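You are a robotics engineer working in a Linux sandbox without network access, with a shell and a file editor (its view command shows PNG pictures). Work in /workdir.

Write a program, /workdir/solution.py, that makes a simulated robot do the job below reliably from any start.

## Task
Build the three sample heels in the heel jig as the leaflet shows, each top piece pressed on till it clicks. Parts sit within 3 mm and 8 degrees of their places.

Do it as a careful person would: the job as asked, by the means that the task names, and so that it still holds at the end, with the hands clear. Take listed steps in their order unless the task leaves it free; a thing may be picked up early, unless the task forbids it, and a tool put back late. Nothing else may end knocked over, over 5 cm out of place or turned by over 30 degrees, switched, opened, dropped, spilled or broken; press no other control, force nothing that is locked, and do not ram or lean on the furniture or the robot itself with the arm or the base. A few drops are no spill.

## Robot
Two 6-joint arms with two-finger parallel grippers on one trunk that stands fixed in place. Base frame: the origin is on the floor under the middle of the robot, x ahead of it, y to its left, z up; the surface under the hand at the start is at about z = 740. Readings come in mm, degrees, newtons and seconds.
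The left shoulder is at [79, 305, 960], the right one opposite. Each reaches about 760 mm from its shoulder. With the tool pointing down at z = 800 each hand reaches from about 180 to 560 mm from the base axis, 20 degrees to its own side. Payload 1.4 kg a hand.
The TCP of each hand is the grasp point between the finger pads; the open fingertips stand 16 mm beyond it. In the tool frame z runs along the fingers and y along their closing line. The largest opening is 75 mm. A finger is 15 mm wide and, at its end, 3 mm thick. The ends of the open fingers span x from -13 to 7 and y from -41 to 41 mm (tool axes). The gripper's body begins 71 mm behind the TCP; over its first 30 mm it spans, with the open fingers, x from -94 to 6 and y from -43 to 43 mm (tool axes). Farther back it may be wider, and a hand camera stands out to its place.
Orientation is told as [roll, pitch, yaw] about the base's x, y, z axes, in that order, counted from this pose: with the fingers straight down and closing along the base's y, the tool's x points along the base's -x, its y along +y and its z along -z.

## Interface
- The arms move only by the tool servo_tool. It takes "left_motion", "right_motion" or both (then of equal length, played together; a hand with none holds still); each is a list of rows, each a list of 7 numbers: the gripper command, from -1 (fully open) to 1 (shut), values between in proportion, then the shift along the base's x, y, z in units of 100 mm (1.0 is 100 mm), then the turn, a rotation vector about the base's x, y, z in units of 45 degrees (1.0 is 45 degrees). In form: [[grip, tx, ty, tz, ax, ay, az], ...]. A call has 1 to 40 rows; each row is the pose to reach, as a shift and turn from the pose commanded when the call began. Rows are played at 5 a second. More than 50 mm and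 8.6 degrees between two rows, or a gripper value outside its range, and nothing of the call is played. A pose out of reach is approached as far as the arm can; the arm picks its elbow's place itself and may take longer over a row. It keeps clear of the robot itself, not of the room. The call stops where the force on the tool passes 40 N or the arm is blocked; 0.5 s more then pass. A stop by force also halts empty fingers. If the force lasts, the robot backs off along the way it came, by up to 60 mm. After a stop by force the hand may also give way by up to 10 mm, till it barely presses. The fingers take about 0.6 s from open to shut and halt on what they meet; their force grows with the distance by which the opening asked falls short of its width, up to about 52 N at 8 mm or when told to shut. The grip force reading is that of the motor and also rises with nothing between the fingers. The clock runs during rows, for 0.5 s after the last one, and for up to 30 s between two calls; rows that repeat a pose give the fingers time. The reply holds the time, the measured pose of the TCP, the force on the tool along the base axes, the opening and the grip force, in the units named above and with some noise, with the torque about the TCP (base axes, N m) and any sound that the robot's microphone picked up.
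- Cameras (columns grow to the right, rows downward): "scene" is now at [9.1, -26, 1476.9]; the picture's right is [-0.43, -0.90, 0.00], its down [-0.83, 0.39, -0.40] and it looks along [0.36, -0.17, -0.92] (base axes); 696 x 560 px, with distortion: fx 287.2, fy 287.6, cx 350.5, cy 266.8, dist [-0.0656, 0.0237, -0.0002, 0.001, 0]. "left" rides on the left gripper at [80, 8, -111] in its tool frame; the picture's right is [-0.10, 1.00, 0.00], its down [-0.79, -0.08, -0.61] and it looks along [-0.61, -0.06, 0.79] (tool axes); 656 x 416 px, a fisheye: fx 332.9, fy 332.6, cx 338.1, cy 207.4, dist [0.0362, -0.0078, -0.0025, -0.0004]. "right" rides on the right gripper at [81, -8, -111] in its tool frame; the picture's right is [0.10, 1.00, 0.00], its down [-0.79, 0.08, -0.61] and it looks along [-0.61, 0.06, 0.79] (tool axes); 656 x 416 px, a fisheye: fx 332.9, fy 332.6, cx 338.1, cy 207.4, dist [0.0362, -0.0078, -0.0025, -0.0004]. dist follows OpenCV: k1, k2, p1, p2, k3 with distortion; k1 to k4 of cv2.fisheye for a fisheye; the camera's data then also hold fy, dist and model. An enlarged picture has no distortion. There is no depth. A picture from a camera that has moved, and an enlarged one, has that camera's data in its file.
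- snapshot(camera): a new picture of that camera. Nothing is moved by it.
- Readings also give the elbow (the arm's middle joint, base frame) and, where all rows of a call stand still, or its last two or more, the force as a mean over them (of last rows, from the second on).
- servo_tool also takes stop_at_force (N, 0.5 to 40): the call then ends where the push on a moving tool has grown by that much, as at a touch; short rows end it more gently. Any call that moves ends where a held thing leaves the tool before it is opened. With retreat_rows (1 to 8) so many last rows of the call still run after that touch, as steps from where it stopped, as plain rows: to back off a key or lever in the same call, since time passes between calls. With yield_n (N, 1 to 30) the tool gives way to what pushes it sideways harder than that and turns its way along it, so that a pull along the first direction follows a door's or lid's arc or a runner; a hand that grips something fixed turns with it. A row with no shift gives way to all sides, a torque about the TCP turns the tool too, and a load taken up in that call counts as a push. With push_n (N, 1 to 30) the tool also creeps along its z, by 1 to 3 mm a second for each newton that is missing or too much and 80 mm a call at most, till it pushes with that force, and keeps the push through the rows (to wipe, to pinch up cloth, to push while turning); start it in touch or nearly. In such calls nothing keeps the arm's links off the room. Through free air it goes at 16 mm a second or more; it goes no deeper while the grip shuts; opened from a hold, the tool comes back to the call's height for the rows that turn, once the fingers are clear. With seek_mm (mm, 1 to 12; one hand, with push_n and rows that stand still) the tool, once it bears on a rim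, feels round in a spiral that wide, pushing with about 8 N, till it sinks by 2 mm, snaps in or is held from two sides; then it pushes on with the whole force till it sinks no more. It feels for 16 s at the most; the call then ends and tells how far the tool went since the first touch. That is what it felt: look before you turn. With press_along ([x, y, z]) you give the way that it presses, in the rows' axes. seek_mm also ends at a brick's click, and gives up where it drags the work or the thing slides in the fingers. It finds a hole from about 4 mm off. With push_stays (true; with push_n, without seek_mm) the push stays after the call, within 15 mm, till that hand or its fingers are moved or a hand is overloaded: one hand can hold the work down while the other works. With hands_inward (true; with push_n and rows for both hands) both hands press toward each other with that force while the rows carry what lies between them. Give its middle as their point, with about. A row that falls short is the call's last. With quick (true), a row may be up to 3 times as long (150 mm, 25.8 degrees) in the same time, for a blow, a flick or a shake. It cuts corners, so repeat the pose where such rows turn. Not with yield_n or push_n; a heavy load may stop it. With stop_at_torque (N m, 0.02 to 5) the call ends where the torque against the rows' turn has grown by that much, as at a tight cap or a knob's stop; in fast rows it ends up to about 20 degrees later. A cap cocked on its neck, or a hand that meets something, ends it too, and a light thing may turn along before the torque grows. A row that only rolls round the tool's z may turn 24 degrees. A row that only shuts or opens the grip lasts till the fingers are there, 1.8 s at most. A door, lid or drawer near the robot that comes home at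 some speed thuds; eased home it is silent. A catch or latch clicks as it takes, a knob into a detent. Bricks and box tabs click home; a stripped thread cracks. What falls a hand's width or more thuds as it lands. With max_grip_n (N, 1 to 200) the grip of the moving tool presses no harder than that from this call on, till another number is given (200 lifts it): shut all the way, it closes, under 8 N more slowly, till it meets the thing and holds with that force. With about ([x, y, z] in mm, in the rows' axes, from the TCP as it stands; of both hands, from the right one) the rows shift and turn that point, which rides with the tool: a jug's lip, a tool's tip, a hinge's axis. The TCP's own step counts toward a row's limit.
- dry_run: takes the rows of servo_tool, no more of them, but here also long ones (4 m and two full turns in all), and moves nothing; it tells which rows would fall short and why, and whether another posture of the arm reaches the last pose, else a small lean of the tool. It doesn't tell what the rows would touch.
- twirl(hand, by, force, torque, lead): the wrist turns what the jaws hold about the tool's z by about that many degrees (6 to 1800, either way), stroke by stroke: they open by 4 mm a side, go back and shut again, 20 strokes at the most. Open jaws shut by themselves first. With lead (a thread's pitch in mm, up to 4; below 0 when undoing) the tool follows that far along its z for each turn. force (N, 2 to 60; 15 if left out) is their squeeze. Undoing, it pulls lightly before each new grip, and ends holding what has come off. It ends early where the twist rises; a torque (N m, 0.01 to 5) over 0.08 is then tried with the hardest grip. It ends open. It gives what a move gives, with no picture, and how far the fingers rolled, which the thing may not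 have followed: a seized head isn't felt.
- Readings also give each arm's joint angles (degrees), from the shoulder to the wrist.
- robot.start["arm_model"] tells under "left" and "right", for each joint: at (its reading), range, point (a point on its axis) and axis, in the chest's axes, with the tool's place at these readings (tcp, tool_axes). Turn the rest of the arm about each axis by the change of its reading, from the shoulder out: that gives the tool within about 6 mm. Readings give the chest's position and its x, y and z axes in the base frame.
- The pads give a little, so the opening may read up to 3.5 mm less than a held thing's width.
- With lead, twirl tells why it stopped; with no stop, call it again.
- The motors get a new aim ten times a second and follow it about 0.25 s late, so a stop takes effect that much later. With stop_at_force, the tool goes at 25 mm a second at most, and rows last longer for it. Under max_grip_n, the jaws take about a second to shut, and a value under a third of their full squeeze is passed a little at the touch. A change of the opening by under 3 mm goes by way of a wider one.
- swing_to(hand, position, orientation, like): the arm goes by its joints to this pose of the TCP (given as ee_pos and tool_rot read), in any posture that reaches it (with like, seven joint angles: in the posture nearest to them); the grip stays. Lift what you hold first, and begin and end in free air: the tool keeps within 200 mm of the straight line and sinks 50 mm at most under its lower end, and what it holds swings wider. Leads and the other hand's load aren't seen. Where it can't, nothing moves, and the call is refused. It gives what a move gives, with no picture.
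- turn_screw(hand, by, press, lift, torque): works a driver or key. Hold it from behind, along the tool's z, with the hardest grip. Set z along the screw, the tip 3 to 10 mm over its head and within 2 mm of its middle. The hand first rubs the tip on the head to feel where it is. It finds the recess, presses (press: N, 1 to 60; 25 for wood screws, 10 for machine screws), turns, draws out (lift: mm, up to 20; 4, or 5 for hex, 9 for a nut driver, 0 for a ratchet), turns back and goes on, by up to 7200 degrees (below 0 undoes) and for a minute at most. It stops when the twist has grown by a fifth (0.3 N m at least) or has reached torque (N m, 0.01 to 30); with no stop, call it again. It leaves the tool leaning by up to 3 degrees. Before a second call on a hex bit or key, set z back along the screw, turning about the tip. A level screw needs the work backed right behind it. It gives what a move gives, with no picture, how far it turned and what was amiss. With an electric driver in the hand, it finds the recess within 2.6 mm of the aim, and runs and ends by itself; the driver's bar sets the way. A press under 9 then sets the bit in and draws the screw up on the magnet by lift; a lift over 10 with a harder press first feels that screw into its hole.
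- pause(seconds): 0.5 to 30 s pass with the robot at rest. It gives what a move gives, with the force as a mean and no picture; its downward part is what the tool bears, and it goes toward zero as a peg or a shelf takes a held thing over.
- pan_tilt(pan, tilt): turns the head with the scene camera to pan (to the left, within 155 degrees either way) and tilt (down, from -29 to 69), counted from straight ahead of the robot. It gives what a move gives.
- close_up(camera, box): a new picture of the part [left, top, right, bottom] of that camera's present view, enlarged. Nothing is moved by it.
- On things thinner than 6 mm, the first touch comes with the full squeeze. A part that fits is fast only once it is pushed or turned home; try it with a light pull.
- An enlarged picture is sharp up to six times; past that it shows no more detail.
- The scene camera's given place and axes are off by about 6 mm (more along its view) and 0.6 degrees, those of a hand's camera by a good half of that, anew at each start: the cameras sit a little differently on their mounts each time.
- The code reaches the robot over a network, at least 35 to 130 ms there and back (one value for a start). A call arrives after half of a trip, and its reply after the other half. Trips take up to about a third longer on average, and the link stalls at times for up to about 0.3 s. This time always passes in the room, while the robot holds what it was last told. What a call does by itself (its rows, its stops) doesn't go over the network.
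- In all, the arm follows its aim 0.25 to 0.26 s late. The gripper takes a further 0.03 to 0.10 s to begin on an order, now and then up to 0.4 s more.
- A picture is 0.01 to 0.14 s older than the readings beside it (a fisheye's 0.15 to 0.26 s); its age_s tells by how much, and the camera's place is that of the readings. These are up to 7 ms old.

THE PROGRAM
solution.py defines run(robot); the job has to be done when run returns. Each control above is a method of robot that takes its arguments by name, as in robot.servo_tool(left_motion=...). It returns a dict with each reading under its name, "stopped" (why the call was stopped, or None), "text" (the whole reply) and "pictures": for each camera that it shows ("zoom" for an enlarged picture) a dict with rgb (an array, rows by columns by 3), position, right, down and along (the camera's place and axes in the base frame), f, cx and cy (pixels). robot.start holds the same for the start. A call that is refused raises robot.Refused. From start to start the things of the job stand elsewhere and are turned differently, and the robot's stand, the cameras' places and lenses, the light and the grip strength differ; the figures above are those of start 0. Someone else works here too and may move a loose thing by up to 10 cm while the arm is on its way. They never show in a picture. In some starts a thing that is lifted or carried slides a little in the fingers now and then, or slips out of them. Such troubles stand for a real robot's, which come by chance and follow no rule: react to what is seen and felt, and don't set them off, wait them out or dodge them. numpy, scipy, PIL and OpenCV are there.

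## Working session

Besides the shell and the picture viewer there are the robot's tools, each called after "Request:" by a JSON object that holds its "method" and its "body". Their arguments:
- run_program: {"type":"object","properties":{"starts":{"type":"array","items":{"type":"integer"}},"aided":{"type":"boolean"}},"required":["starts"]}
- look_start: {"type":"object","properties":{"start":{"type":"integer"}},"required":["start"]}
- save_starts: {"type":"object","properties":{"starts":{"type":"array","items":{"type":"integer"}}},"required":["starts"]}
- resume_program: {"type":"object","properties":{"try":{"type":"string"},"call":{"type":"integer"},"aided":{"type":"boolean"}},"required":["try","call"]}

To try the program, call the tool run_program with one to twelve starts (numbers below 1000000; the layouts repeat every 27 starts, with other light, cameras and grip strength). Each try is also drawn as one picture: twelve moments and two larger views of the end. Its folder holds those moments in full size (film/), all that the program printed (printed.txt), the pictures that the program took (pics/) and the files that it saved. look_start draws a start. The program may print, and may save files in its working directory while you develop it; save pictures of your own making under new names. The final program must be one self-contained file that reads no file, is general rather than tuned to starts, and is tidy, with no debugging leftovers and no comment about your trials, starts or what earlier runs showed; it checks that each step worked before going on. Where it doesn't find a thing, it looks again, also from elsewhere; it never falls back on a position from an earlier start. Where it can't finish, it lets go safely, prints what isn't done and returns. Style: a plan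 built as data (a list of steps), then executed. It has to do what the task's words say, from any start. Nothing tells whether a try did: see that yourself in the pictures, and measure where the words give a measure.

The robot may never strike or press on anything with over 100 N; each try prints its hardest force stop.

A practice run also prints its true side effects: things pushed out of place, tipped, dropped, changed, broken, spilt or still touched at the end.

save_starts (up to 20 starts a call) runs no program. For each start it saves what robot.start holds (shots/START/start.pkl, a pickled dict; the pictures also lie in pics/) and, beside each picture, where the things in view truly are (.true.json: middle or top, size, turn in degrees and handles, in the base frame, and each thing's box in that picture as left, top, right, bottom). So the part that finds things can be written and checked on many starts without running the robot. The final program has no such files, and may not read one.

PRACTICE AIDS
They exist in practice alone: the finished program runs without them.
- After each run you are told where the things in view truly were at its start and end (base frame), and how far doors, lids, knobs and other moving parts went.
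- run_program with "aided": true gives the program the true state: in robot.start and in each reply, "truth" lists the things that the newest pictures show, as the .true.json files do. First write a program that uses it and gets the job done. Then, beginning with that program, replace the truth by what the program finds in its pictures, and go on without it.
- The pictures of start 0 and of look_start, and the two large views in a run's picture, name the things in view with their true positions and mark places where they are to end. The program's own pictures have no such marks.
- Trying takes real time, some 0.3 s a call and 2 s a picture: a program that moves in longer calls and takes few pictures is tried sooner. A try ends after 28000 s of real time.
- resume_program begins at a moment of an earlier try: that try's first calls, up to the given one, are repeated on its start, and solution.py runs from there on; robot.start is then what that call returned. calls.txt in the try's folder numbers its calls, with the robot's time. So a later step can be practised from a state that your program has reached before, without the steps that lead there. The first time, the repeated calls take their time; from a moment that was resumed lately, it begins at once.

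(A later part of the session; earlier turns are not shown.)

View /tmp/s.png

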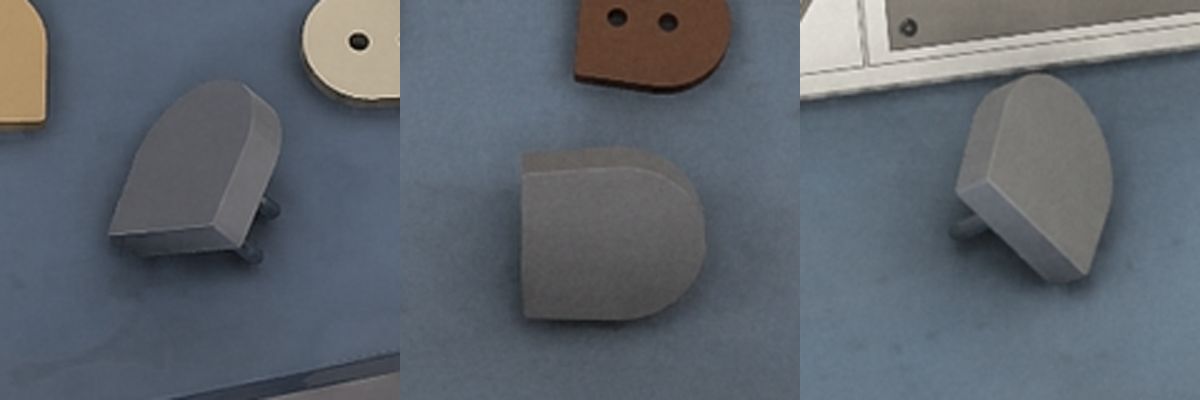

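```bash
cd /workdir/dev; cat src/10_base.py src/20_models.py src/35_leaflet.py
```

```text
"""Builds the three sample heels in the heel jig, as the leaflet shows.

The head camera finds the jig and the parts. The hand cameras then steer every grasp and every
insertion: a model of the edges in view is fitted to each picture, which tells where the hand truly
is. A part that cannot go into the jig in one grasp is first put down, turned, on a free spot.

Lengths are in mm and angles in degrees. A pose is a 4 x 4 matrix.
"""
from collections import namedtuple
from contextlib import suppress
from dataclasses import dataclass
from functools import cache
from itertools import product

import cv2
import numpy as np
from scipy.spatial import ConvexHull
from scipy.spatial.transform import Rotation
import os, pickle, time  #dev
np.set_printoptions(precision=2, suppress=True, linewidth=200)  #dev

TABLE = 740.0
PLATE = TABLE + 6.0
SIDES = ('left', 'right')


class Trouble(Exception):
    """A step did not work; it may be tried again."""


# ---------------------------------------------------------------------------------------- poses

def pose(shift=(0, 0, 0), turn=(0, 0, 0)):
    """The pose with this shift and this rotation vector."""
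    matrix = np.eye(4)
    matrix[:3, :3] = cv2.Rodrigues(np.radians(np.array(turn, float)))[0]
    matrix[:3, 3] = shift
    return matrix


def lying(x, y, yaw, z=0.0):
    return pose((x, y, z), (0, 0, yaw))


def raised(matrix, height):
    return pose((0, 0, height)) @ matrix


def inverse(matrix):
    return np.linalg.inv(matrix)


def moved(matrix, points):
    return np.asarray(points) @ matrix[:3, :3].T + matrix[:3, 3]


def turn_of(matrix):
    return np.degrees(Rotation.from_matrix(matrix[:3, :3]).as_rotvec())


def yaw_of(matrix):
    return np.degrees(np.arctan2(matrix[1, 0], matrix[0, 0]))


def length(vectors):
    return np.linalg.norm(vectors, axis=-1)


def unit(vectors):
    return vectors / (length(vectors)[..., None] + 1e-12)


FINGERS_DOWN = np.diag([-1.0, 1.0, -1.0, 1.0])


def hand_pose(position, yaw, lean):
    """A hand with its closing line level and its fingers leaning forward from straight down."""
    return pose(position, (0, 0, yaw)) @ pose(turn=(0, -lean, 0)) @ FINGERS_DOWN


# ----------------------------------------------------------------------------------- kinematics

ARM_FOOT = {'left': np.array([60.0, 300.0, 960.0]), 'right': np.array([60.0, -300.0, 960.0])}
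SHOULDER, UPPER_ARM, FOREARM, WRIST = 20.0, 264.0, 252.2, 74.0
FLANGE_TO_TCP = np.array([44.0, 0.0, 166.3])
JOINTS_LOW = np.array([-125.0, -80.0, 16.0, -74.0, -88.0, -118.0])
JOINTS_HIGH = np.array([125.0, 115.0, 160.0, 101.8, 88.0, 118.0])


def joints_for(side, hands):
    """The six joint angles for each hand pose; out of reach, the elbow's angle is zero."""
    axes = hands[..., :3, :3]
    wrist = hands[..., :3, 3] - axes @ FLANGE_TO_TCP - ARM_FOOT[side]
    azimuth = np.arctan2(wrist[..., 1], wrist[..., 0])
    outward = np.stack([np.cos(azimuth), np.sin(azimuth), 0 * azimuth], -1)
    across = np.cross([0, 0, 1.0], outward)
    sideways = (axes[..., 2] * across).sum(-1)
    link = unit(axes[..., 2] - sideways[..., None] * across)
    knuckle = wrist - WRIST * link
    out, up = (knuckle * outward).sum(-1) - SHOULDER, knuckle[..., 2]
    span = np.hypot(out, up)
    first = np.arccos(np.clip((UPPER_ARM**2 + span**2 - FOREARM**2) / (2 * UPPER_ARM * span), -1, 1))
    second = np.arccos(np.clip((FOREARM**2 + span**2 - UPPER_ARM**2) / (2 * FOREARM * span), -1, 1))
    rise = np.arctan2(up, out)
    dip = np.arctan2(link[..., 2], (link * outward).sum(-1))
    hinge = np.cross(link, across)
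    spin = np.arctan2((axes[..., 1] * hinge).sum(-1), -(axes[..., 0] * hinge).sum(-1))
    return np.degrees(np.stack([azimuth, np.pi / 2 - rise - first, first + second, rise - second - dip,
                                np.arcsin(np.clip(sideways, -1, 1)), spin], -1))


def hand_at(side, joints):
    chain = pose(ARM_FOOT[side], (0, 0, joints[0])) @ pose((SHOULDER, 0, 0), (0, joints[1], 0))
    chain = chain @ pose((0, 0, UPPER_ARM), (0, joints[2], 0)) @ pose((0, 0, FOREARM), (0, joints[3], 0))
    chain = chain @ pose((0, 0, WRIST), (-joints[4], 0, 0)) @ pose(turn=(0, 0, joints[5]))
    return chain @ pose(FLANGE_TO_TCP)


def joint_room(joints):
    """How far the joint nearest to its limit is from it."""
    return np.minimum(joints - JOINTS_LOW, JOINTS_HIGH - joints).min(-1)
# --------------------------------------------------------------------------------------- shapes

Edges = namedtuple('Edges', 'points tangents weights printed')


def edges_of(points, tangents, weights=1.0, printed=False):
    """Points on edges. A printed edge is dark on its left, seen from above."""
    count = len(points)
    return Edges(np.array(points, float), unit(np.broadcast_to(tangents, (count, 3)).astype(float)),
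                 np.broadcast_to(weights, count), np.full(count, printed))


def joined(pieces):
    return Edges(*(np.concatenate(column) for column in zip(*pieces)))


def stroke(start, end, spacing=2.0, weights=1.0, printed=False):
    start, end = np.array(start, float), np.array(end, float)
    count = max(2, int(length(end - start) / spacing))
    shares = (np.arange(count)[:, None] + 0.5) / count
    return edges_of(start + shares * (end - start), end - start, weights, printed)


def arc(centre, radius, angles, weights=1.0):
    cos, sin = np.cos(np.radians(angles)), np.sin(np.radians(angles))
    return edges_of(centre + radius * np.c_[cos, sin, 0 * cos], np.c_[-sin, cos, 0 * cos], weights)


def solid(points):
    """The faces of the convex body round these points, as rows of outward normal and offset."""
    return np.unique(ConvexHull(points).equations.round(4), axis=0)


def column(outline, bottom, top):
    return np.vstack([outline + (0, 0, bottom), outline + (0, 0, top)])


def behind(faces, eye, points, margin):
    """Which points the convex body, grown by the margin, hides from the eye."""
    start = faces[:, :3] @ eye + faces[:, 3] - margin
    end = points @ faces[:, :3].T + faces[:, 3] - margin
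    crossing = start / (start - end + 1e-12)
    enters = np.where(start > 0, crossing, 0).max(1)
    leaves = np.where(end > 0, crossing, 1).min(1)
    return ~((start > 0) & (end > 0)).any(1) & (enters < leaves)


PIN_PLACES, PIN_RADIUS, PIN_CHAMFER, HOLE_RADIUS = (-9.0, 9.0), 3.0, 1.25, 3.5


class Form:
    """A heel part. Its origin is at the bottom, midway between the pins; x points to the round end."""

    def __init__(self, name, colour, size, height, pins=0.0, holes=False):
        self.name, self.colour, self.height, self.pins, self.holes = name, colour, height, pins, holes
        self.top = max(height, pins)
        self.radius = 28.0 - 1.805 * size
        self.back = 24.0 - 0.72 * size
        self.hub = 8.0 - 0.615 * size
        self.bevel = 1.1 if pins else 0.12
        narrow, start = self.radius - 1.5, 3.0 - self.back
        flank = narrow + 1.5 * 3.0 / (self.back + self.hub)
        self.rim = joined([arc((self.hub, 0, 0), self.radius, np.linspace(-90, 90, 37)),
                           stroke((self.hub, self.radius, 0), (start, flank, 0)),
                           stroke((-self.back, narrow - 3, 0), (-self.back, 3 - narrow, 0)),
                           stroke((start, -flank, 0), (self.hub, -self.radius, 0))])
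        corners = [(-self.back + inset, side * (narrow - 1.5 + inset), 0) for side in (-1, 1) for inset in (0, 1.5)]
        self.outline = np.vstack([self.rim.points[:37:3], corners])
        self.corners = column(self.outline, 0, height)
        self.sole = np.vstack([share * self.rim.points for share in (0.4, 0.7, 1)])
        self.faces = solid(self.outline[:, :2])
        self.solids = [(solid(self.corners), -0.3 - 0.6 * self.bevel)]
        for x in PIN_PLACES if pins else ():
            ring = arc((x, 0, 0), PIN_RADIUS, np.arange(0, 360, 30)).points
            self.solids.append((solid(column(ring, height, pins - PIN_CHAMFER)), -0.3))

    def distance(self, points):
        """How far the points, seen from above, lie outside the outline."""
        return (points[..., :2] @ self.faces[:, :2].T + self.faces[:, 2]).max(-1)

    def room(self, points):
        """How far the points are from the body and its pins."""
        beside = length(np.maximum(np.abs(points[..., :2]) - (PIN_PLACES[1], 0), 0)) - PIN_RADIUS
        return np.minimum(np.maximum(self.distance(points), points[..., 2] - self.height),
                          np.maximum(beside, points[..., 2] - self.top))

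    def rib(self, x, eye):
        """The foot of a top piece's rib, where it shows dark. From afar, ribs are clearer than the outline."""
        slant = (eye[0] - x) / max(eye[2] - self.height, 1)
        side = np.copysign(1, slant)
        return stroke((x + 1.25 * side, -9 * side, self.height), (x + 1.25 * side, 9 * side, self.height), 4.0,
                      0.7 * (0.4 < abs(slant) < 2.5), True)

    def edges(self, eye):
        points, tangents = self.rim.points, self.rim.tangents
        outward = np.cross(tangents, (0, 0, 1))
        ahead = ((eye - points) * outward).sum(1)
        sight = unit(np.c_[ahead, np.full(len(ahead), eye[2] - self.height)])
        facing = sight[:, 0] > 0.15
        normal = np.where(ahead[:, None] > 0, np.sqrt(0.5), sight[:, ::-1] * (1, -1))
        rounding = self.bevel * (normal - 1)
        upper = points + outward * rounding[:, :1] + np.outer(self.height + rounding[:, 1], (0, 0, 1))
        upper_weights = np.where(ahead < 0, 1.0, facing * (0.2 if self.pins else 0.6))
        pieces = [edges_of(upper, tangents, upper_weights), edges_of(points, tangents, 1.0 * facing)]
        if not self.pins and not self.holes and 160 < length(eye) < 350:
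            pieces += [self.rib(x, eye) for x in np.arange(-16, self.hub + self.radius - 6, 5)]
        for x in PIN_PLACES:
            if self.holes:
                pieces.append(arc((x, 0, self.height), HOLE_RADIUS, np.arange(0, 360, 24)))
            elif self.pins:
                towards = np.degrees(np.arctan2(eye[1], eye[0] - x))
                for foot in arc((x, 0, 0), PIN_RADIUS, towards + np.array([-90, 90])).points:
                    pieces.append(stroke(foot + (0, 0, self.height + 1), foot + (0, 0, self.pins - 2)))
                pieces.append(arc((x, 0, self.height), PIN_RADIUS, towards + np.linspace(-60, 60, 5)))
                pieces.append(arc((x, 0, self.pins), PIN_RADIUS - PIN_CHAMFER, towards + np.array([150, 180, 210])))
        return joined(pieces)


POCKETS = {'LOW': (2.2, 85.0), 'MEDIUM': (2.2, 0.0), 'HIGH': (2.2, -85.0)}
POCKET_FLOOR, RIM, LAYER = 1.6, 4.8, 8.0
# The straight edges of the letters of LOW, MEDIUM and HIGH on the jig: from x, y to x, y.
LETTERING = np.array([
    (-35.3, 104.47, -46.0, 104.47), (-44.0, 102.3, -35.5, 102.3), (-46.62, 103.9, -46.62, 96.4),
    (-44.79, 96.5, -44.79, 101.7), (-35.4, 81.32, -46.0, 78.58), (-43.5, 77.26, -35.5, 79.02),
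    (-35.4, 74.89, -43.5, 76.68), (-45.9, 75.52, -38.2, 73.73), (-38.2, 73.2, -45.9, 71.38),
    (-42.9, 70.23, -35.5, 71.91), (-35.6, 67.88, -43.4, 69.57), (-46.0, 68.29, -35.4, 65.52),
    (-37.5, 22.6, -43.8, 22.6), (-43.7, 21.35, -39.4, 21.35), (-39.4, 16.01, -43.7, 16.01),
    (-43.8, 14.74, -37.4, 14.74), (-37.4, 13.05, -43.8, 13.05), (-36.78, 7.7, -36.78, 12.4),
    (-44.47, 12.5, -44.47, 7.4), (-39.96, 8.2, -39.96, 10.9), (-37.96, 11.0, -37.96, 7.8),
    (-41.14, 10.8, -41.14, 7.9), (-43.3, 7.5, -43.3, 10.7), (-37.4, 5.21, -43.8, 5.21),
    (-42.8, 3.76, -38.8, 3.76), (-44.47, 4.6, -44.47, 2.2), (-36.78, 1.6, -36.78, 4.5),
    (-37.6, -2.98, -43.7, -2.98), (-43.6, -4.43, -37.7, -4.43), (-37.5, -6.26, -41.3, -6.26),
    (-42.0, -7.7, -37.6, -7.7), (-37.6, -11.52, -41.4, -11.52), (-41.7, -12.98, -37.5, -12.98),
    (-37.5, -14.53, -43.8, -14.53), (-43.7, -15.77, -39.1, -15.77), (-39.3, -21.11, -43.7, -21.11),
    (-43.8, -22.37, -37.4, -22.37), (-35.4, -64.73, -46.0, -64.73), (-46.0, -67.06, -42.1, -67.06),
    (-38.7, -67.06, -35.5, -67.06), (-41.48, -67.8, -41.48, -71.5), (-39.61, -71.8, -39.61, -68.0),
    (-35.5, -72.48, -39.0, -72.48), (-42.4, -72.48, -46.0, -72.48), (-46.1, -74.76, -35.5, -74.76),
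    (-35.5, -77.27, -46.1, -77.27), (-45.9, -79.62, -35.3, -79.62), (-40.44, -92.6, -40.44, -88.8),
    (-44.2, -93.24, -41.1, -93.24), (-35.4, -95.68, -46.0, -95.68), (-46.0, -98.04, -42.4, -98.04),
    (-39.0, -98.04, -35.4, -98.04), (-39.61, -102.6, -39.61, -98.8), (-41.48, -98.9, -41.48, -102.8),
    (-35.4, -103.43, -38.8, -103.43), (-42.1, -103.43, -45.9, -103.43), (-46.1, -105.75, -35.4, -105.75)])


class JigForm:
    """The jig. Its origin is the middle of the plate's top; x points the way the round ends do."""
    half = np.array([52.4, 144.7])
    height = 0.0
    outline = np.array([(1, 1, 0), (1, -1, 0), (-1, -1, 0), (-1, 1, 0)]) * (*half, 0)
    corners = column(outline, TABLE - PLATE, 0)
    solids = [(solid(list(product((x - 28, x + 39), (y - 32, y + 32), (0, RIM)))), 0.0) for x, y in POCKETS.values()]

    def distance(self, points):
        return (np.abs(points[..., :2]) - self.half).max(-1)

    def room(self, points):
        """How far the points are from the plate and the pockets' rims."""
        beside = (np.abs(points[..., :2] - (7.7, 0)) - (33.5, 117)).max(-1)
        return np.minimum(np.maximum(self.distance(points), points[..., 2]), np.maximum(beside, points[..., 2] - RIM))

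    def edges(self, eye):
        x, y = self.half
        pieces = [stroke((a, b, 0), (c, d, 0), 1.5, 0.7, True) for a, b, c, d in LETTERING]
        pieces.append(stroke((x, 3 - y, 0), (x, y - 3, 0), 3.0))
        pieces += [stroke((x - 3, side * y, 0), (3 - x, side * y, 0), 3.0)
                   for side in (-1, 1) if side * eye[1] < y - 10]
        return joined(pieces)


class Fingers:
    """The fingers at one opening, in the tool frame."""
    # Each slice: its z, its least and greatest x, and the finger's thickness there.
    slices = [(16, -6.7, 4.0, 3.0), (2.1, -20.0, 4.3, 5.3), (-14, -34.5, 4.7, 8.0), (-60, -76.0, 6.0, 30.0)]

    def __init__(self, gap):
        self.gap = gap
        self.rings = np.array([[[(x, side * (gap / 2 + y), z) for x in (low, high) for y in (0, thick)]
                                for z, low, high, thick in self.slices] for side in (-1, 1)])
        self.solids = []

    def screen(self):
        """The same fingers as something that hides what lies behind them."""
        self.solids = [(solid(finger[first:last].reshape(-1, 3)), 1.5)
                       for finger in self.rings for first, last in ((0, 3), (2, 4))]
        return self

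    def edges(self, eye):
        pieces = []
        for side in (-1, 1):
            line = np.array([(4, 0, 16), (-6.7, 0, 16), (-20, 0.14, 2.1), (-43.5, 1.7, -24),
                             (4, 2.97, 16), (4.68, 8.0, -14)])
            line = (line + (0, self.gap / 2, 0)) * (1, side, 1)
            for a, b in ((0, 1), (1, 2), (2, 3), (4, 5)):
                trim = 0.12 * (line[b] - line[a])
                pieces.append(stroke(line[a] + trim, line[b] - trim, 1.5))
        return joined(pieces)


JIG = JigForm()
# -------------------------------------------------------------------------------------- leaflet

LOW_SEAT = Form('low heel seat', 'black', 0, 14.05, pins=36.0)
MEDIUM_SEAT = Form('medium heel seat', 'grey', 0, 14.05, pins=44.0)
HIGH_SEAT = Form('high heel seat', 'orange', 0, 14.05, pins=52.0)
LARGE = Form('large lift', 'tan', 1, 7.7, holes=True)
MIDDLING = Form('middling lift', 'brown', 2, 7.7, holes=True)
SMALL = Form('small lift', 'cream', 3, 7.7, holes=True)
TINY = Form('tiny lift', 'red', 4, 7.7, holes=True)
BLACK_TOP = Form('black top piece', 'black', 3, 8.85)
GREY_TOP = Form('grey top piece', 'grey', 4, 8.85)
ORANGE_TOP = Form('orange top piece', 'orange', 5, 8.85)

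Step = namedtuple('Step', 'action form pocket')
BUILDING = [
    Step('seat', LOW_SEAT, 'LOW'), Step('seat', MEDIUM_SEAT, 'MEDIUM'), Step('seat', HIGH_SEAT, 'HIGH'),
    Step('thread', LARGE, 'LOW'), Step('thread', LARGE, 'MEDIUM'), Step('thread', LARGE, 'HIGH'),
    Step('thread', MIDDLING, 'LOW'), Step('thread', MIDDLING, 'MEDIUM'), Step('thread', MIDDLING, 'HIGH'),
    Step('thread', SMALL, 'MEDIUM'), Step('thread', SMALL, 'HIGH'),
    Step('thread', TINY, 'HIGH'),
    Step('cap', BLACK_TOP, 'LOW'), Step('cap', GREY_TOP, 'MEDIUM'), Step('cap', ORANGE_TOP, 'HIGH'),
]
# First of all, parts that the heels would shut in are fetched out from behind the jig.
PLAN = [Step('fetch', None, None)] + BUILDING


def layer(number):
    """The pose of the first, second or a later part on a seat, in the seat's frame."""
    return pose((0, 0, LOW_SEAT.height + LAYER * (number - 1)))


def pocket_of(form):
    return next(step.pocket for step in BUILDING if step.form is form)
```

```bash
cd /workdir/dev; cat src/70_job.py
```

```text
# ------------------------------------------------------------------------------------------ job

PARKED = {'left': hand_pose((150, 520, 935), 60, 0), 'right': hand_pose((150, -520, 935), -60, 0)}
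HEAD_TURNS = [(0, 58), (12, 52), (-12, 64)]
# Where each hand's camera goes to search the table: x and y of the left hand, mirrored for the right.
LOOKOUTS = [(390, 100), (430, 300), (390, 490), (280, 440), (280, 130)]
TROUBLES_A_STEP, MOVES_A_STEP, TRIES_AT_ENTRY = 5, 16, 12
# The play of a seat in its pocket (z, x, y, yaw) and of a lift on its pins (x, y, yaw).
SEAT_PLAY, LIFT_PLAY = (0.25, 0.7, 0.7, 1.0), (0.3, 0.3, 1.5)
# How far above a held part's bottom the fingertips have to be for it to go into its place.
LOWEST_TIPS = {'seat': 3.0, 'thread': -2.5, 'cap': -0.3}
# How far below the pocket's rim or the pins' tips a part's bottom is once it has gone in.
SUNK = {'seat': 2.2, 'thread': 3.0, 'cap': 1.8}
# How a part may have slid in the fingers (x, pitch, yaw), and by how much it commonly does.
SLIPS = ([(0, 0, 0), (3, 0, 0), (-3, 0, 0), (7, 0, 0), (-7, 0, 0)],
         [(0, 10, 0), (0, -10, 0), (0, 18, 0), (0, -18, 0), (0, 0, 15), (0, 0, -15)])
USUAL_SLIP = np.array([3.0, 2.0, 1.5, 2.0, 3.0, 4.0])
# Where a part's place may truly be, from where it is seen.
AIMS = np.array(list(product(np.arange(-4, 4.1, 0.25), np.arange(-2.5, 2.6, 0.25))))


def hover_over(hand, height):
    """A pose above this one, drawn back as far as the camera needs to see what is under the fingers."""
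    return pose((*(-45 * hand[:2, 2]), height)) @ hand


def bounds(form, place, growth=1.0):
    return moved(place, column(growth * form.outline, 0, form.top))


class Job:
    def __init__(self, robot):
        self.robot = robot
        self.arms = {side: Arm(robot, side) for side in SIDES}
        self.bench = Bench()
        self.router = Router(self.bench, self.arms)

    # Finding things

    def park(self, arm):
        if not arm.parked:
            arm.opening = arm.opening if arm.load else WIDEST
            arm.travel(PARKED[arm.side], self.bench)
            arm.parked = True

    def take_arm(self, side):
        for arm in self.arms.values():
            if arm.side != side:
                self.park(arm)
        return self.arms[side]

    def scan(self, pan, tilt):
        """Looks for the jig and the missing parts with the head turned this way."""
        self.robot.pan_tilt(pan=pan, tilt=tilt)
        self.robot.pause(seconds=0.5)
        overview = Picture(self.robot.snapshot(camera='scene')['pictures']['scene'])

        def zoom(points):
            box = overview.box(moved(inverse(overview.pose), points), 0)
            return Picture(self.robot.close_up(camera='scene', box=box)['pictures']['zoom'])

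        if self.bench.jig is None:
            self.bench.find_jig(overview, zoom)
        if self.bench.jig is not None:
            self.bench.find_parts([(zoom(rectangle(*tile, TABLE)), tile) for tile in TILES], 1.0)

    def search(self, arm, lookout):
        """Looks for the missing parts with the hand camera, from this place."""
        x, y, _ = outward = arm.outward(lookout)
        arm.travel(hand_pose(lookout, np.degrees(np.arctan2(y, x)), 0), self.bench)
        middle = (lookout + 100 * outward)[:2]
        self.bench.find_parts([(arm.look(), (middle - 180, middle + 180))], 10.0)

    def survey(self):
        """Finds the jig and the loose parts with the head camera; the hand cameras search for what it misses."""
        for arm in self.arms.values():
            self.park(arm)
        bench = self.bench
        bench.forget_loose()
        for pan, tilt in HEAD_TURNS:
            if bench.missing():
                self.scan(pan, tilt)
        if bench.jig is None:
            raise Trouble('the jig was not found')
        for side, (x, y) in product(SIDES, LOOKOUTS):
            if bench.missing():
                with suppress(Trouble):
                    self.search(self.take_arm(side), np.array([x, y * np.sign(ARM_FOOT[side][1]), 900]))
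        if not os.path.exists('bench.pkl'): pickle.dump((self.bench.jig, self.bench.bare.astype(np.float16), self.bench.far_from_fixtures.astype(np.float16), [(p.form.name, p.pose) for p in self.bench.loose]), open('bench.pkl', 'wb'))  #dev

    def sight(self, arm, part):
        """Looks at a loose part, and learns from it where the hand is. A perched part may lie flat after all."""
        form, doubt = part.form, np.hypot(arm.doubt[0], part.doubt)
        picture = arm.look(bounds(form, part.pose, 1 + doubt / 10))
        screens = arm.screens() + [(other.form, arm.camera() @ other.pose) for other in self.bench.built()]
        DEV['tag'] = 'sight ' + form.name  #dev

        def fitted(guess, tilt):
            spread = (doubt, doubt, *arm.doubt[2:], tilt, tilt, 1.5 + 0.4 * part.doubt)
            found = fit(picture, lambda x: [(form, arm.camera(x[:6]) @ guess @ pose(turn=x[6:]))], spread, screens)
            note('sight', form.name, guess[2, 3] - TABLE, found.values, found.quality, found.merit)  #dev
            return found._replace(values=(found.values[:6], guess @ pose(turn=found.values[6:])))

        fits = [fitted(lying(*part.pose[:2, 3], yaw_of(part.pose), TABLE), 0.01)] if not self.bench.in_pocket(part) else []
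        fits += [fitted(part.pose, part.doubt)] if part.perched() else []
        (change, place), quality, _ = max(fits, key=lambda found: found.merit)
        dev_dump(picture, 'sight', form, arm.camera() @ part.pose, arm.camera(change) @ place, arm.gap, inverse(arm.mount), quality)  #dev
        if quality < 0.65:
            part.doubt += 2
            raise Trouble(f'the {form.name} is not where it was')
        share = 1.0 if length(change[:2]) > 3 * doubt else (part.doubt / doubt)**2
        shift = np.r_[share * change[:2], 0]
        arm.correct(change - np.r_[shift, 0, 0, 0])
        part.pose, part.doubt = pose(-shift) @ place, 1.0

    def sight_load(self, arm, picture):
        """Finds how the part sits between the fingers. Of fits that are much alike, the least slip is believed."""
        load, seen, best = arm.load, inverse(arm.mount), Fit(None)
        DEV['tag'] = 'load'  #dev

        def fitted(shift, pitch, yaw):
            guess = pose((shift, 0, 0), (0, pitch, yaw))
            found = fit(picture, lambda x: [(load.form, seen @ load.pose @ guess @ pose(x[:3], x[3:]))],
                        (3, 3, 2, 2, 4, 5), arm.screens()[:1])
            slip = guess @ pose(found.values[:3], found.values[3:])
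            surprise = length(np.r_[slip[:3, 3], turn_of(slip)] / USUAL_SLIP)
            return Fit(slip, found.quality, found.merit - 0.02 * surprise)

        # A part turned edge-on fits any edge, so one seen from low down is turned only if the shifts fit poorly.
        from_above = inverse(seen @ load.pose)[2, 3] > 60
        for slips in SLIPS:
            if arm.holds() and (from_above or best.quality < 0.72):
                best = max(best, *(fitted(*slip) for slip in slips), key=lambda found: found.merit)
        if best.quality < 0.5:
            raise Trouble(f'the {load.form.name} is not in the fingers as it should be')
        dev_dump(picture, 'load', load.form, seen @ load.pose, seen @ load.pose @ best.values, arm.gap, seen, best.quality)  #dev
        note('load', np.r_[best.values[:3, 3], turn_of(best.values)], best.quality, best.merit, 'gap', arm.gap)  #dev
        load.pose = load.pose @ best.values

    def sight_pocket(self, arm, pocket):
        """Looks at a pocket, its stack and the hand's load, and learns where the hand is."""
        bench, stack = self.bench, self.bench.stacks[pocket]
        middle = np.array(POCKETS[pocket])
        points = [moved(bench.jig, rectangle(middle - (52, 34), middle + (40, 34), 0))]
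        points += [bounds(part.form, bench.jig @ part.pose, 0.5) for part in stack[:1]]
        points += [bounds(arm.load.form, arm.load_pose())] if arm.load else []
        picture = arm.look(np.vstack(points), 4 * arm.doubt[0] + 6)
        if arm.load:
            self.sight_load(arm, picture)

        def bodies(x):
            jig = arm.camera(x[:6]) @ bench.jig
            seat = nudged(jig @ lying(*middle, 0, POCKET_FLOOR + x[6]), x[7:10])
            return [(JIG, jig)] + [(part.form, nudged(seat @ layer(n), x[7 + 3 * n:]) if n else seat)
                                   for n, part in enumerate(stack)]

        neighbours = [(part.form, arm.camera() @ part.pose) for part in bench.built(but=pocket)]
        DEV['tag'] = 'pocket ' + pocket  #dev
        spread = (*arm.doubt, *SEAT_PLAY, *LIFT_PLAY * len(stack[1:]))
        found = fit_turned(picture, bodies, spread, arm.screens() + neighbours)
        note('pocket', pocket, found.values[:10], found.quality, found.merit)  #dev
        if found.quality < 0.5:
            raise Trouble(f'the {pocket} pocket was not seen')
        back = inverse(arm.camera(found.values[:6]) @ bench.jig)
        for part, (_, place) in zip(stack, bodies(found.values)[1:]):
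            part.pose = back @ place
        arm.correct(found.values[:6])
        if stack: note('  stack', *[np.r_[p.pose[:3, 3], yaw_of(p.pose)] for p in stack])  #dev
        return picture

    def misfit(self, arm, pocket):
        """Looks how the load stands to its place in the pocket: its pose, seen from there."""
        self.sight_pocket(arm, pocket)
        return inverse(self.bench.jig @ self.bench.place_for(pocket)) @ arm.load_pose()

    # Handling parts

    def approach(self, arm, part, grasp):
        """Brings the open fingers close over their places on a loose part."""
        form = part.form
        arm.opening = grasp.opening
        arm.travel(hover_over(part.pose @ grasp.pose, max(55, form.top + 30)), self.bench)
        if not arm.measured and grasp.width:
            arm.measure_mount()
        self.sight(arm, part)
        heights = (form.top + 22, form.height + 8)
        for _ in range(4):
            arm.move(*(raised(part.pose @ grasp.pose, height) for height in heights))
            self.sight(arm, part)
            miss = (inverse(part.pose @ grasp.pose) @ raised(arm.true_pose(), -heights[-1]))[:3, 3]
            if abs(miss[1]) < np.clip((grasp.opening - grasp.width) / 4, 2, 3.5) and length(miss) < 6:
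                return
            heights = heights[-1:]

    def pick(self, arm, part, grasp):
        form = part.form
        self.approach(arm, part, grasp)
        target = moved(part.pose @ grasp.pose, PAD)
        for _ in range(3):
            arm.lower(PAD, target)
            miss = moved(arm.true_pose(), PAD) - target
            if miss[2] < 1.2:
                break
        note(' DOWN', miss)  #dev
        if miss[2] > 3.5:
            raise Trouble(f'the fingers did not get down to the {form.name}')
        held = inverse(arm.true_pose()) @ part.pose
        held[1, 3] = inverse(grasp.pose)[1, 3]
        self.bench.loose.remove(part)
        arm.load, arm.grasp = Part(form, held), grasp
        for force in (GENTLE_GRIP, FULL_GRIP):
            arm.grip(0, force)
            if not grasp.width - 10 < arm.gap < grasp.width + 4:
                arm.load = None
                arm.grip(grasp.opening)
                raise Trouble(f'the fingers did not close on the {form.name}')

    def draw(self, arm, part, route):
        """Draws a far part nearer with a fingertip."""
        way = (route.spot - part.pose)[:3, 3]
        self.approach(arm, part, route.grasp)
        arm.lower(TIP, moved(part.pose @ route.grasp.pose, TIP) - (0, 0, 4), touching=True)
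        arm.wipe(TIP, 3 if part.form.pins else 2, way)
        arm.move(raised(arm.true_pose(), 30))
        self.survey()

    def release(self, arm, rise):
        """Stops pressing, lets go, and draws the open fingers up."""
        arm.load = None
        with suppress(Trouble):
            arm.press(PAD, 0)
        arm.grip(arm.gap + 14)
        arm.move(raised(arm.true_pose(), rise))

    def put_down(self, arm, spot):
        """Lowers the load onto a spot of the table until the hand feels it there, and lets go."""
        load = arm.load
        arm.travel(hover_over(spot @ arm.grasp.pose, 35), self.bench)
        with suppress(Trouble):
            self.sight_load(arm, arm.look(bounds(load.form, arm.load_pose()), 25))
        arm.move(raised(spot @ arm.grasp.pose, 12))
        for depth in (5, 10, 15, 20):
            target = moved(spot @ arm.grasp.pose, PAD) - (0, 0, depth)
            arm.lower(PAD, target, touching=True)
            if moved(arm.true_pose(), PAD)[2] > target[2] + 3:
                break
        place = arm.load_pose()
        note(' PUT', place[:3, 3], depth, tilt_of(place))  #dev
        self.bench.loose.append(Part(load.form, lying(*place[:2, 3], yaw_of(place), TABLE), arm.doubt[0]))
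        self.release(arm, load.form.top + 15)

    def line_up(self, arm, step, height):
        """Brings the load level over its place in the pocket, at this height."""
        def goal(rise):
            return raised(self.bench.jig @ self.bench.place_for(step.pocket), rise) @ inverse(arm.load.pose)

        arm.travel(hover_over(goal(height), 16), self.bench)
        self.sight_pocket(arm, step.pocket)
        tips = moved(inverse(arm.load.pose), Fingers(arm.gap).rings[:, 0].reshape(-1, 3))
        note(' TIPS', tips[:, 2].min(), tips.mean(0))  #dev
        if tips[:, 2].min() < LOWEST_TIPS[step.action]:
            raise Trouble(f'the {step.form.name} is held too low')
        for _ in range(4):
            arm.move(goal(height))
            off = self.misfit(arm, step.pocket)
            note(' OFF', off[:3, 3] - (0, 0, height), turn_of(off))  #dev
            if length(off[:2, 3]) < 5 and length(turn_of(off)) < 1.5:
                return

    def enter(self, arm, step, entry):
        """Lowers the load, again and again with a better aim, till it goes in; then brings it home."""
        def has_sunk():
            note(' IN', attempt, off[:3, 3] - (0, 0, entry), turn_of(off), 'wish', wish)  #dev
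            return arm.clicked or off[2, 3] < entry - SUNK[step.action] and length(off[:2, 3]) < 3.5

        odds, bias = (1 + length(AIMS / (0.8, 0.5))**2)**-2, np.zeros(2)
        for attempt in range(TRIES_AT_ENTRY):
            wish = AIMS[odds.argmax()]
            target = (self.bench.jig @ self.bench.place_for(step.pocket) @ (*wish, entry - 7, 1))[:3]
            arm.lower(arm.load.pose[:3, 3], target + (*bias, 0), run_up=18, touching=True)
            bias -= (0.8 if attempt < 2 else 0.5) * (arm.load_pose()[:3, 3] - target)[:2]
            off = self.misfit(arm, step.pocket)
            if not has_sunk() and length(off[:2, 3] - wish) < 1.4:
                arm.press(arm.load.pose[:3, 3], 5)
                off = self.misfit(arm, step.pocket)
                odds *= 1 - 0.85 * np.exp(-length(AIMS - off[:2, 3])**2)
            if has_sunk():
                if self.press_on(arm) if step.action == 'cap' else self.slide_home(arm, step.pocket, off[2, 3], entry):
                    return
            if length(turn_of(off)) > 4:
                self.line_up(arm, step, entry + 12)
        raise Trouble(f'the {step.form.name} did not go in')

    def slide_home(self, arm, pocket, height, entry):
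        """Lowers a load that seems to have gone in, and tells whether it has gone on down."""
        for push in (3, 8, 14):
            if height > 2:
                arm.lower(arm.load.pose[:3, 3], arm.load_pose()[:3, 3] - (0, 0, height + push), touching=True)
                off = self.misfit(arm, pocket)
                height = off[2, 3]
                note(' HOME', off[:3, 3], turn_of(off))  #dev
                if height > max(entry - 7, 3):
                    note('!! NOT IN')  #dev
                    return False
        return True

    @staticmethod
    def press_on(arm):
        """Presses the top piece harder and harder, and tells whether it has clicked."""
        for force in (6, 10, 15):
            if not arm.clicked:
                arm.press(arm.load.pose[:3, 3], force)
        if not arm.clicked: note('!! NO CLICK')  #dev
        return arm.clicked

    def check(self, arm, pocket):
        """Looks whether the part that was let go last lies in its place; if not, it counts as loose."""
        stack = self.bench.stacks[pocket]
        part = stack[-1]
        picture = self.sight_pocket(arm, pocket)
        place = self.bench.jig @ part.pose
        DEV['tag'] = 'check'  #dev
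        found = fit(picture, lambda x: [(part.form, arm.camera() @ place @ pose(x[:3], x[3:]))], (2, 2, 3, 3, 3, 2),
                    arm.screens() + [(other.form, arm.camera() @ self.bench.jig @ other.pose) for other in stack[:-1]])
        note(' CHECK', found.values, found.quality, found.merit)  #dev
        if found.quality > 0.6 and (length(found.values[:3]) > 3.5 or length(found.values[3:]) > 6):
            self.bench.loose.append(Part(stack.pop().form, place @ pose(found.values[:3], found.values[3:])))
            self.bench.fallen.add(part.form)
            raise Trouble(f'the {part.form.name} does not lie in its place')

    def insert(self, arm, step):
        pocket, stack = step.pocket, self.bench.stacks[step.pocket]
        entry = stack[0].form.pins + (stack[0].pose - self.bench.place_for(pocket))[2, 3] if stack else RIM
        self.line_up(arm, step, entry + 12)
        arm.clicked = False
        try:
            self.enter(arm, step, entry)
        except Trouble:
            # A top piece that has clicked must be let go, or the whole heel would be lifted with it.
            if not arm.clicked:
                raise
        stack.append(Part(step.form, self.bench.place_for(pocket)))
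        self.release(arm, max(entry, step.form.top) + 12)
        if not arm.clicked:
            self.check(arm, pocket)

    # Steps

    def next_move(self, step):
        """The part to move next for this step, with its route; nothing if the step is done."""
        fetching = step.action == 'fetch'
        if not fetching and any(part.form is step.form for part in self.bench.stacks[step.pocket]):
            return None
        perched = [part for part in self.bench.loose if part.perched()]
        for part in perched + (self.router.shut_in() if fetching else []):
            if part.form is not step.form:
                part, route = self.router.next_move([part], pocket_of(part.form), direct=False)
                if route:
                    return part, route
        if fetching:
            return None
        parts = [part for part in self.bench.loose if part.form is step.form]
        part, route = self.router.next_move([part for part in parts if part in perched] or parts, step.pocket)
        if not route:
            raise Trouble(f'the {step.form.name} is out of reach' if parts else f'the {step.form.name} was not found')
        return part, route

    def let_go(self, arm):
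        """Frees the hand: what it holds is put down on a free spot."""
        if arm.load and arm.holds():
            form, things = arm.load.form, self.bench.around()
            finishes = self.router.finishes(form, pocket_of(form))
            route = self.router.detour([Route(0.0, arm.side, arm.grasp)], finishes, things)
            if not route:
                raise Trouble(f'there is no free spot for the {form.name}')
            self.put_down(arm, route.spot)
        elif arm.load:
            self.bench.fallen.add(arm.load.form)
            arm.load = None

    def recover(self):
        for arm in self.arms.values():
            if not arm.parked:
                self.router.failures[arm.side].append(arm.goal)
            self.let_go(arm)
            arm.forget()
        self.survey()

    def carry_out(self, step):
        """Moves parts till the step is done, and starts afresh after a trouble. Tells whether it was done."""
        troubles, unsure = 0, self.bench.jig is None
        self.router.failures = {side: [] for side in SIDES}
        for _ in range(MOVES_A_STEP):
            try:
                if unsure:
                    self.recover()
                move, unsure = self.next_move(step), False
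                if not move:
                    return True
                part, route = move
                note('== STEP', 'HOOK' * route.hooked, step.action, step.pocket, part.form.name, route.side, yaw_of(route.grasp.pose @ FINGERS_DOWN), tilt_of(route.grasp.pose @ FINGERS_DOWN), part.pose[:2, 3], route.spot is not None and route.spot[:2, 3], route.cost, 't', self.arms[route.side].reply['t'])  #dev
                arm = self.take_arm(route.side)
                if route.hooked:
                    self.draw(arm, part, route)
                elif route.spot is None:
                    self.pick(arm, part, route.grasp)
                    self.insert(arm, step)
                else:
                    self.pick(arm, part, route.grasp)
                    self.put_down(arm, route.spot)
            except (Trouble, self.robot.Refused) as trouble:
                print(f'Trouble: {trouble}.')
                note('!! TROUBLE', str(trouble))  #dev
                troubles, unsure = troubles + 1, True
                if troubles == TROUBLES_A_STEP:
                    break
        return False

    def stand_clear(self):
        for arm in self.arms.values():
            for _ in range(3):
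                with suppress(Trouble, self.robot.Refused):
                    self.let_go(arm)
                    self.park(arm)


def run(robot):
    job = Job(robot)
    left = list(PLAN)
    while left and (job.carry_out(left[0]) or left[0].action == 'fetch'):
        del left[0]
    job.stand_clear()
    for step in left:
        print(f'Not done: the {step.form.name} of the {step.pocket} heel.')
    if not left:
        print('The three heels are built.')
```

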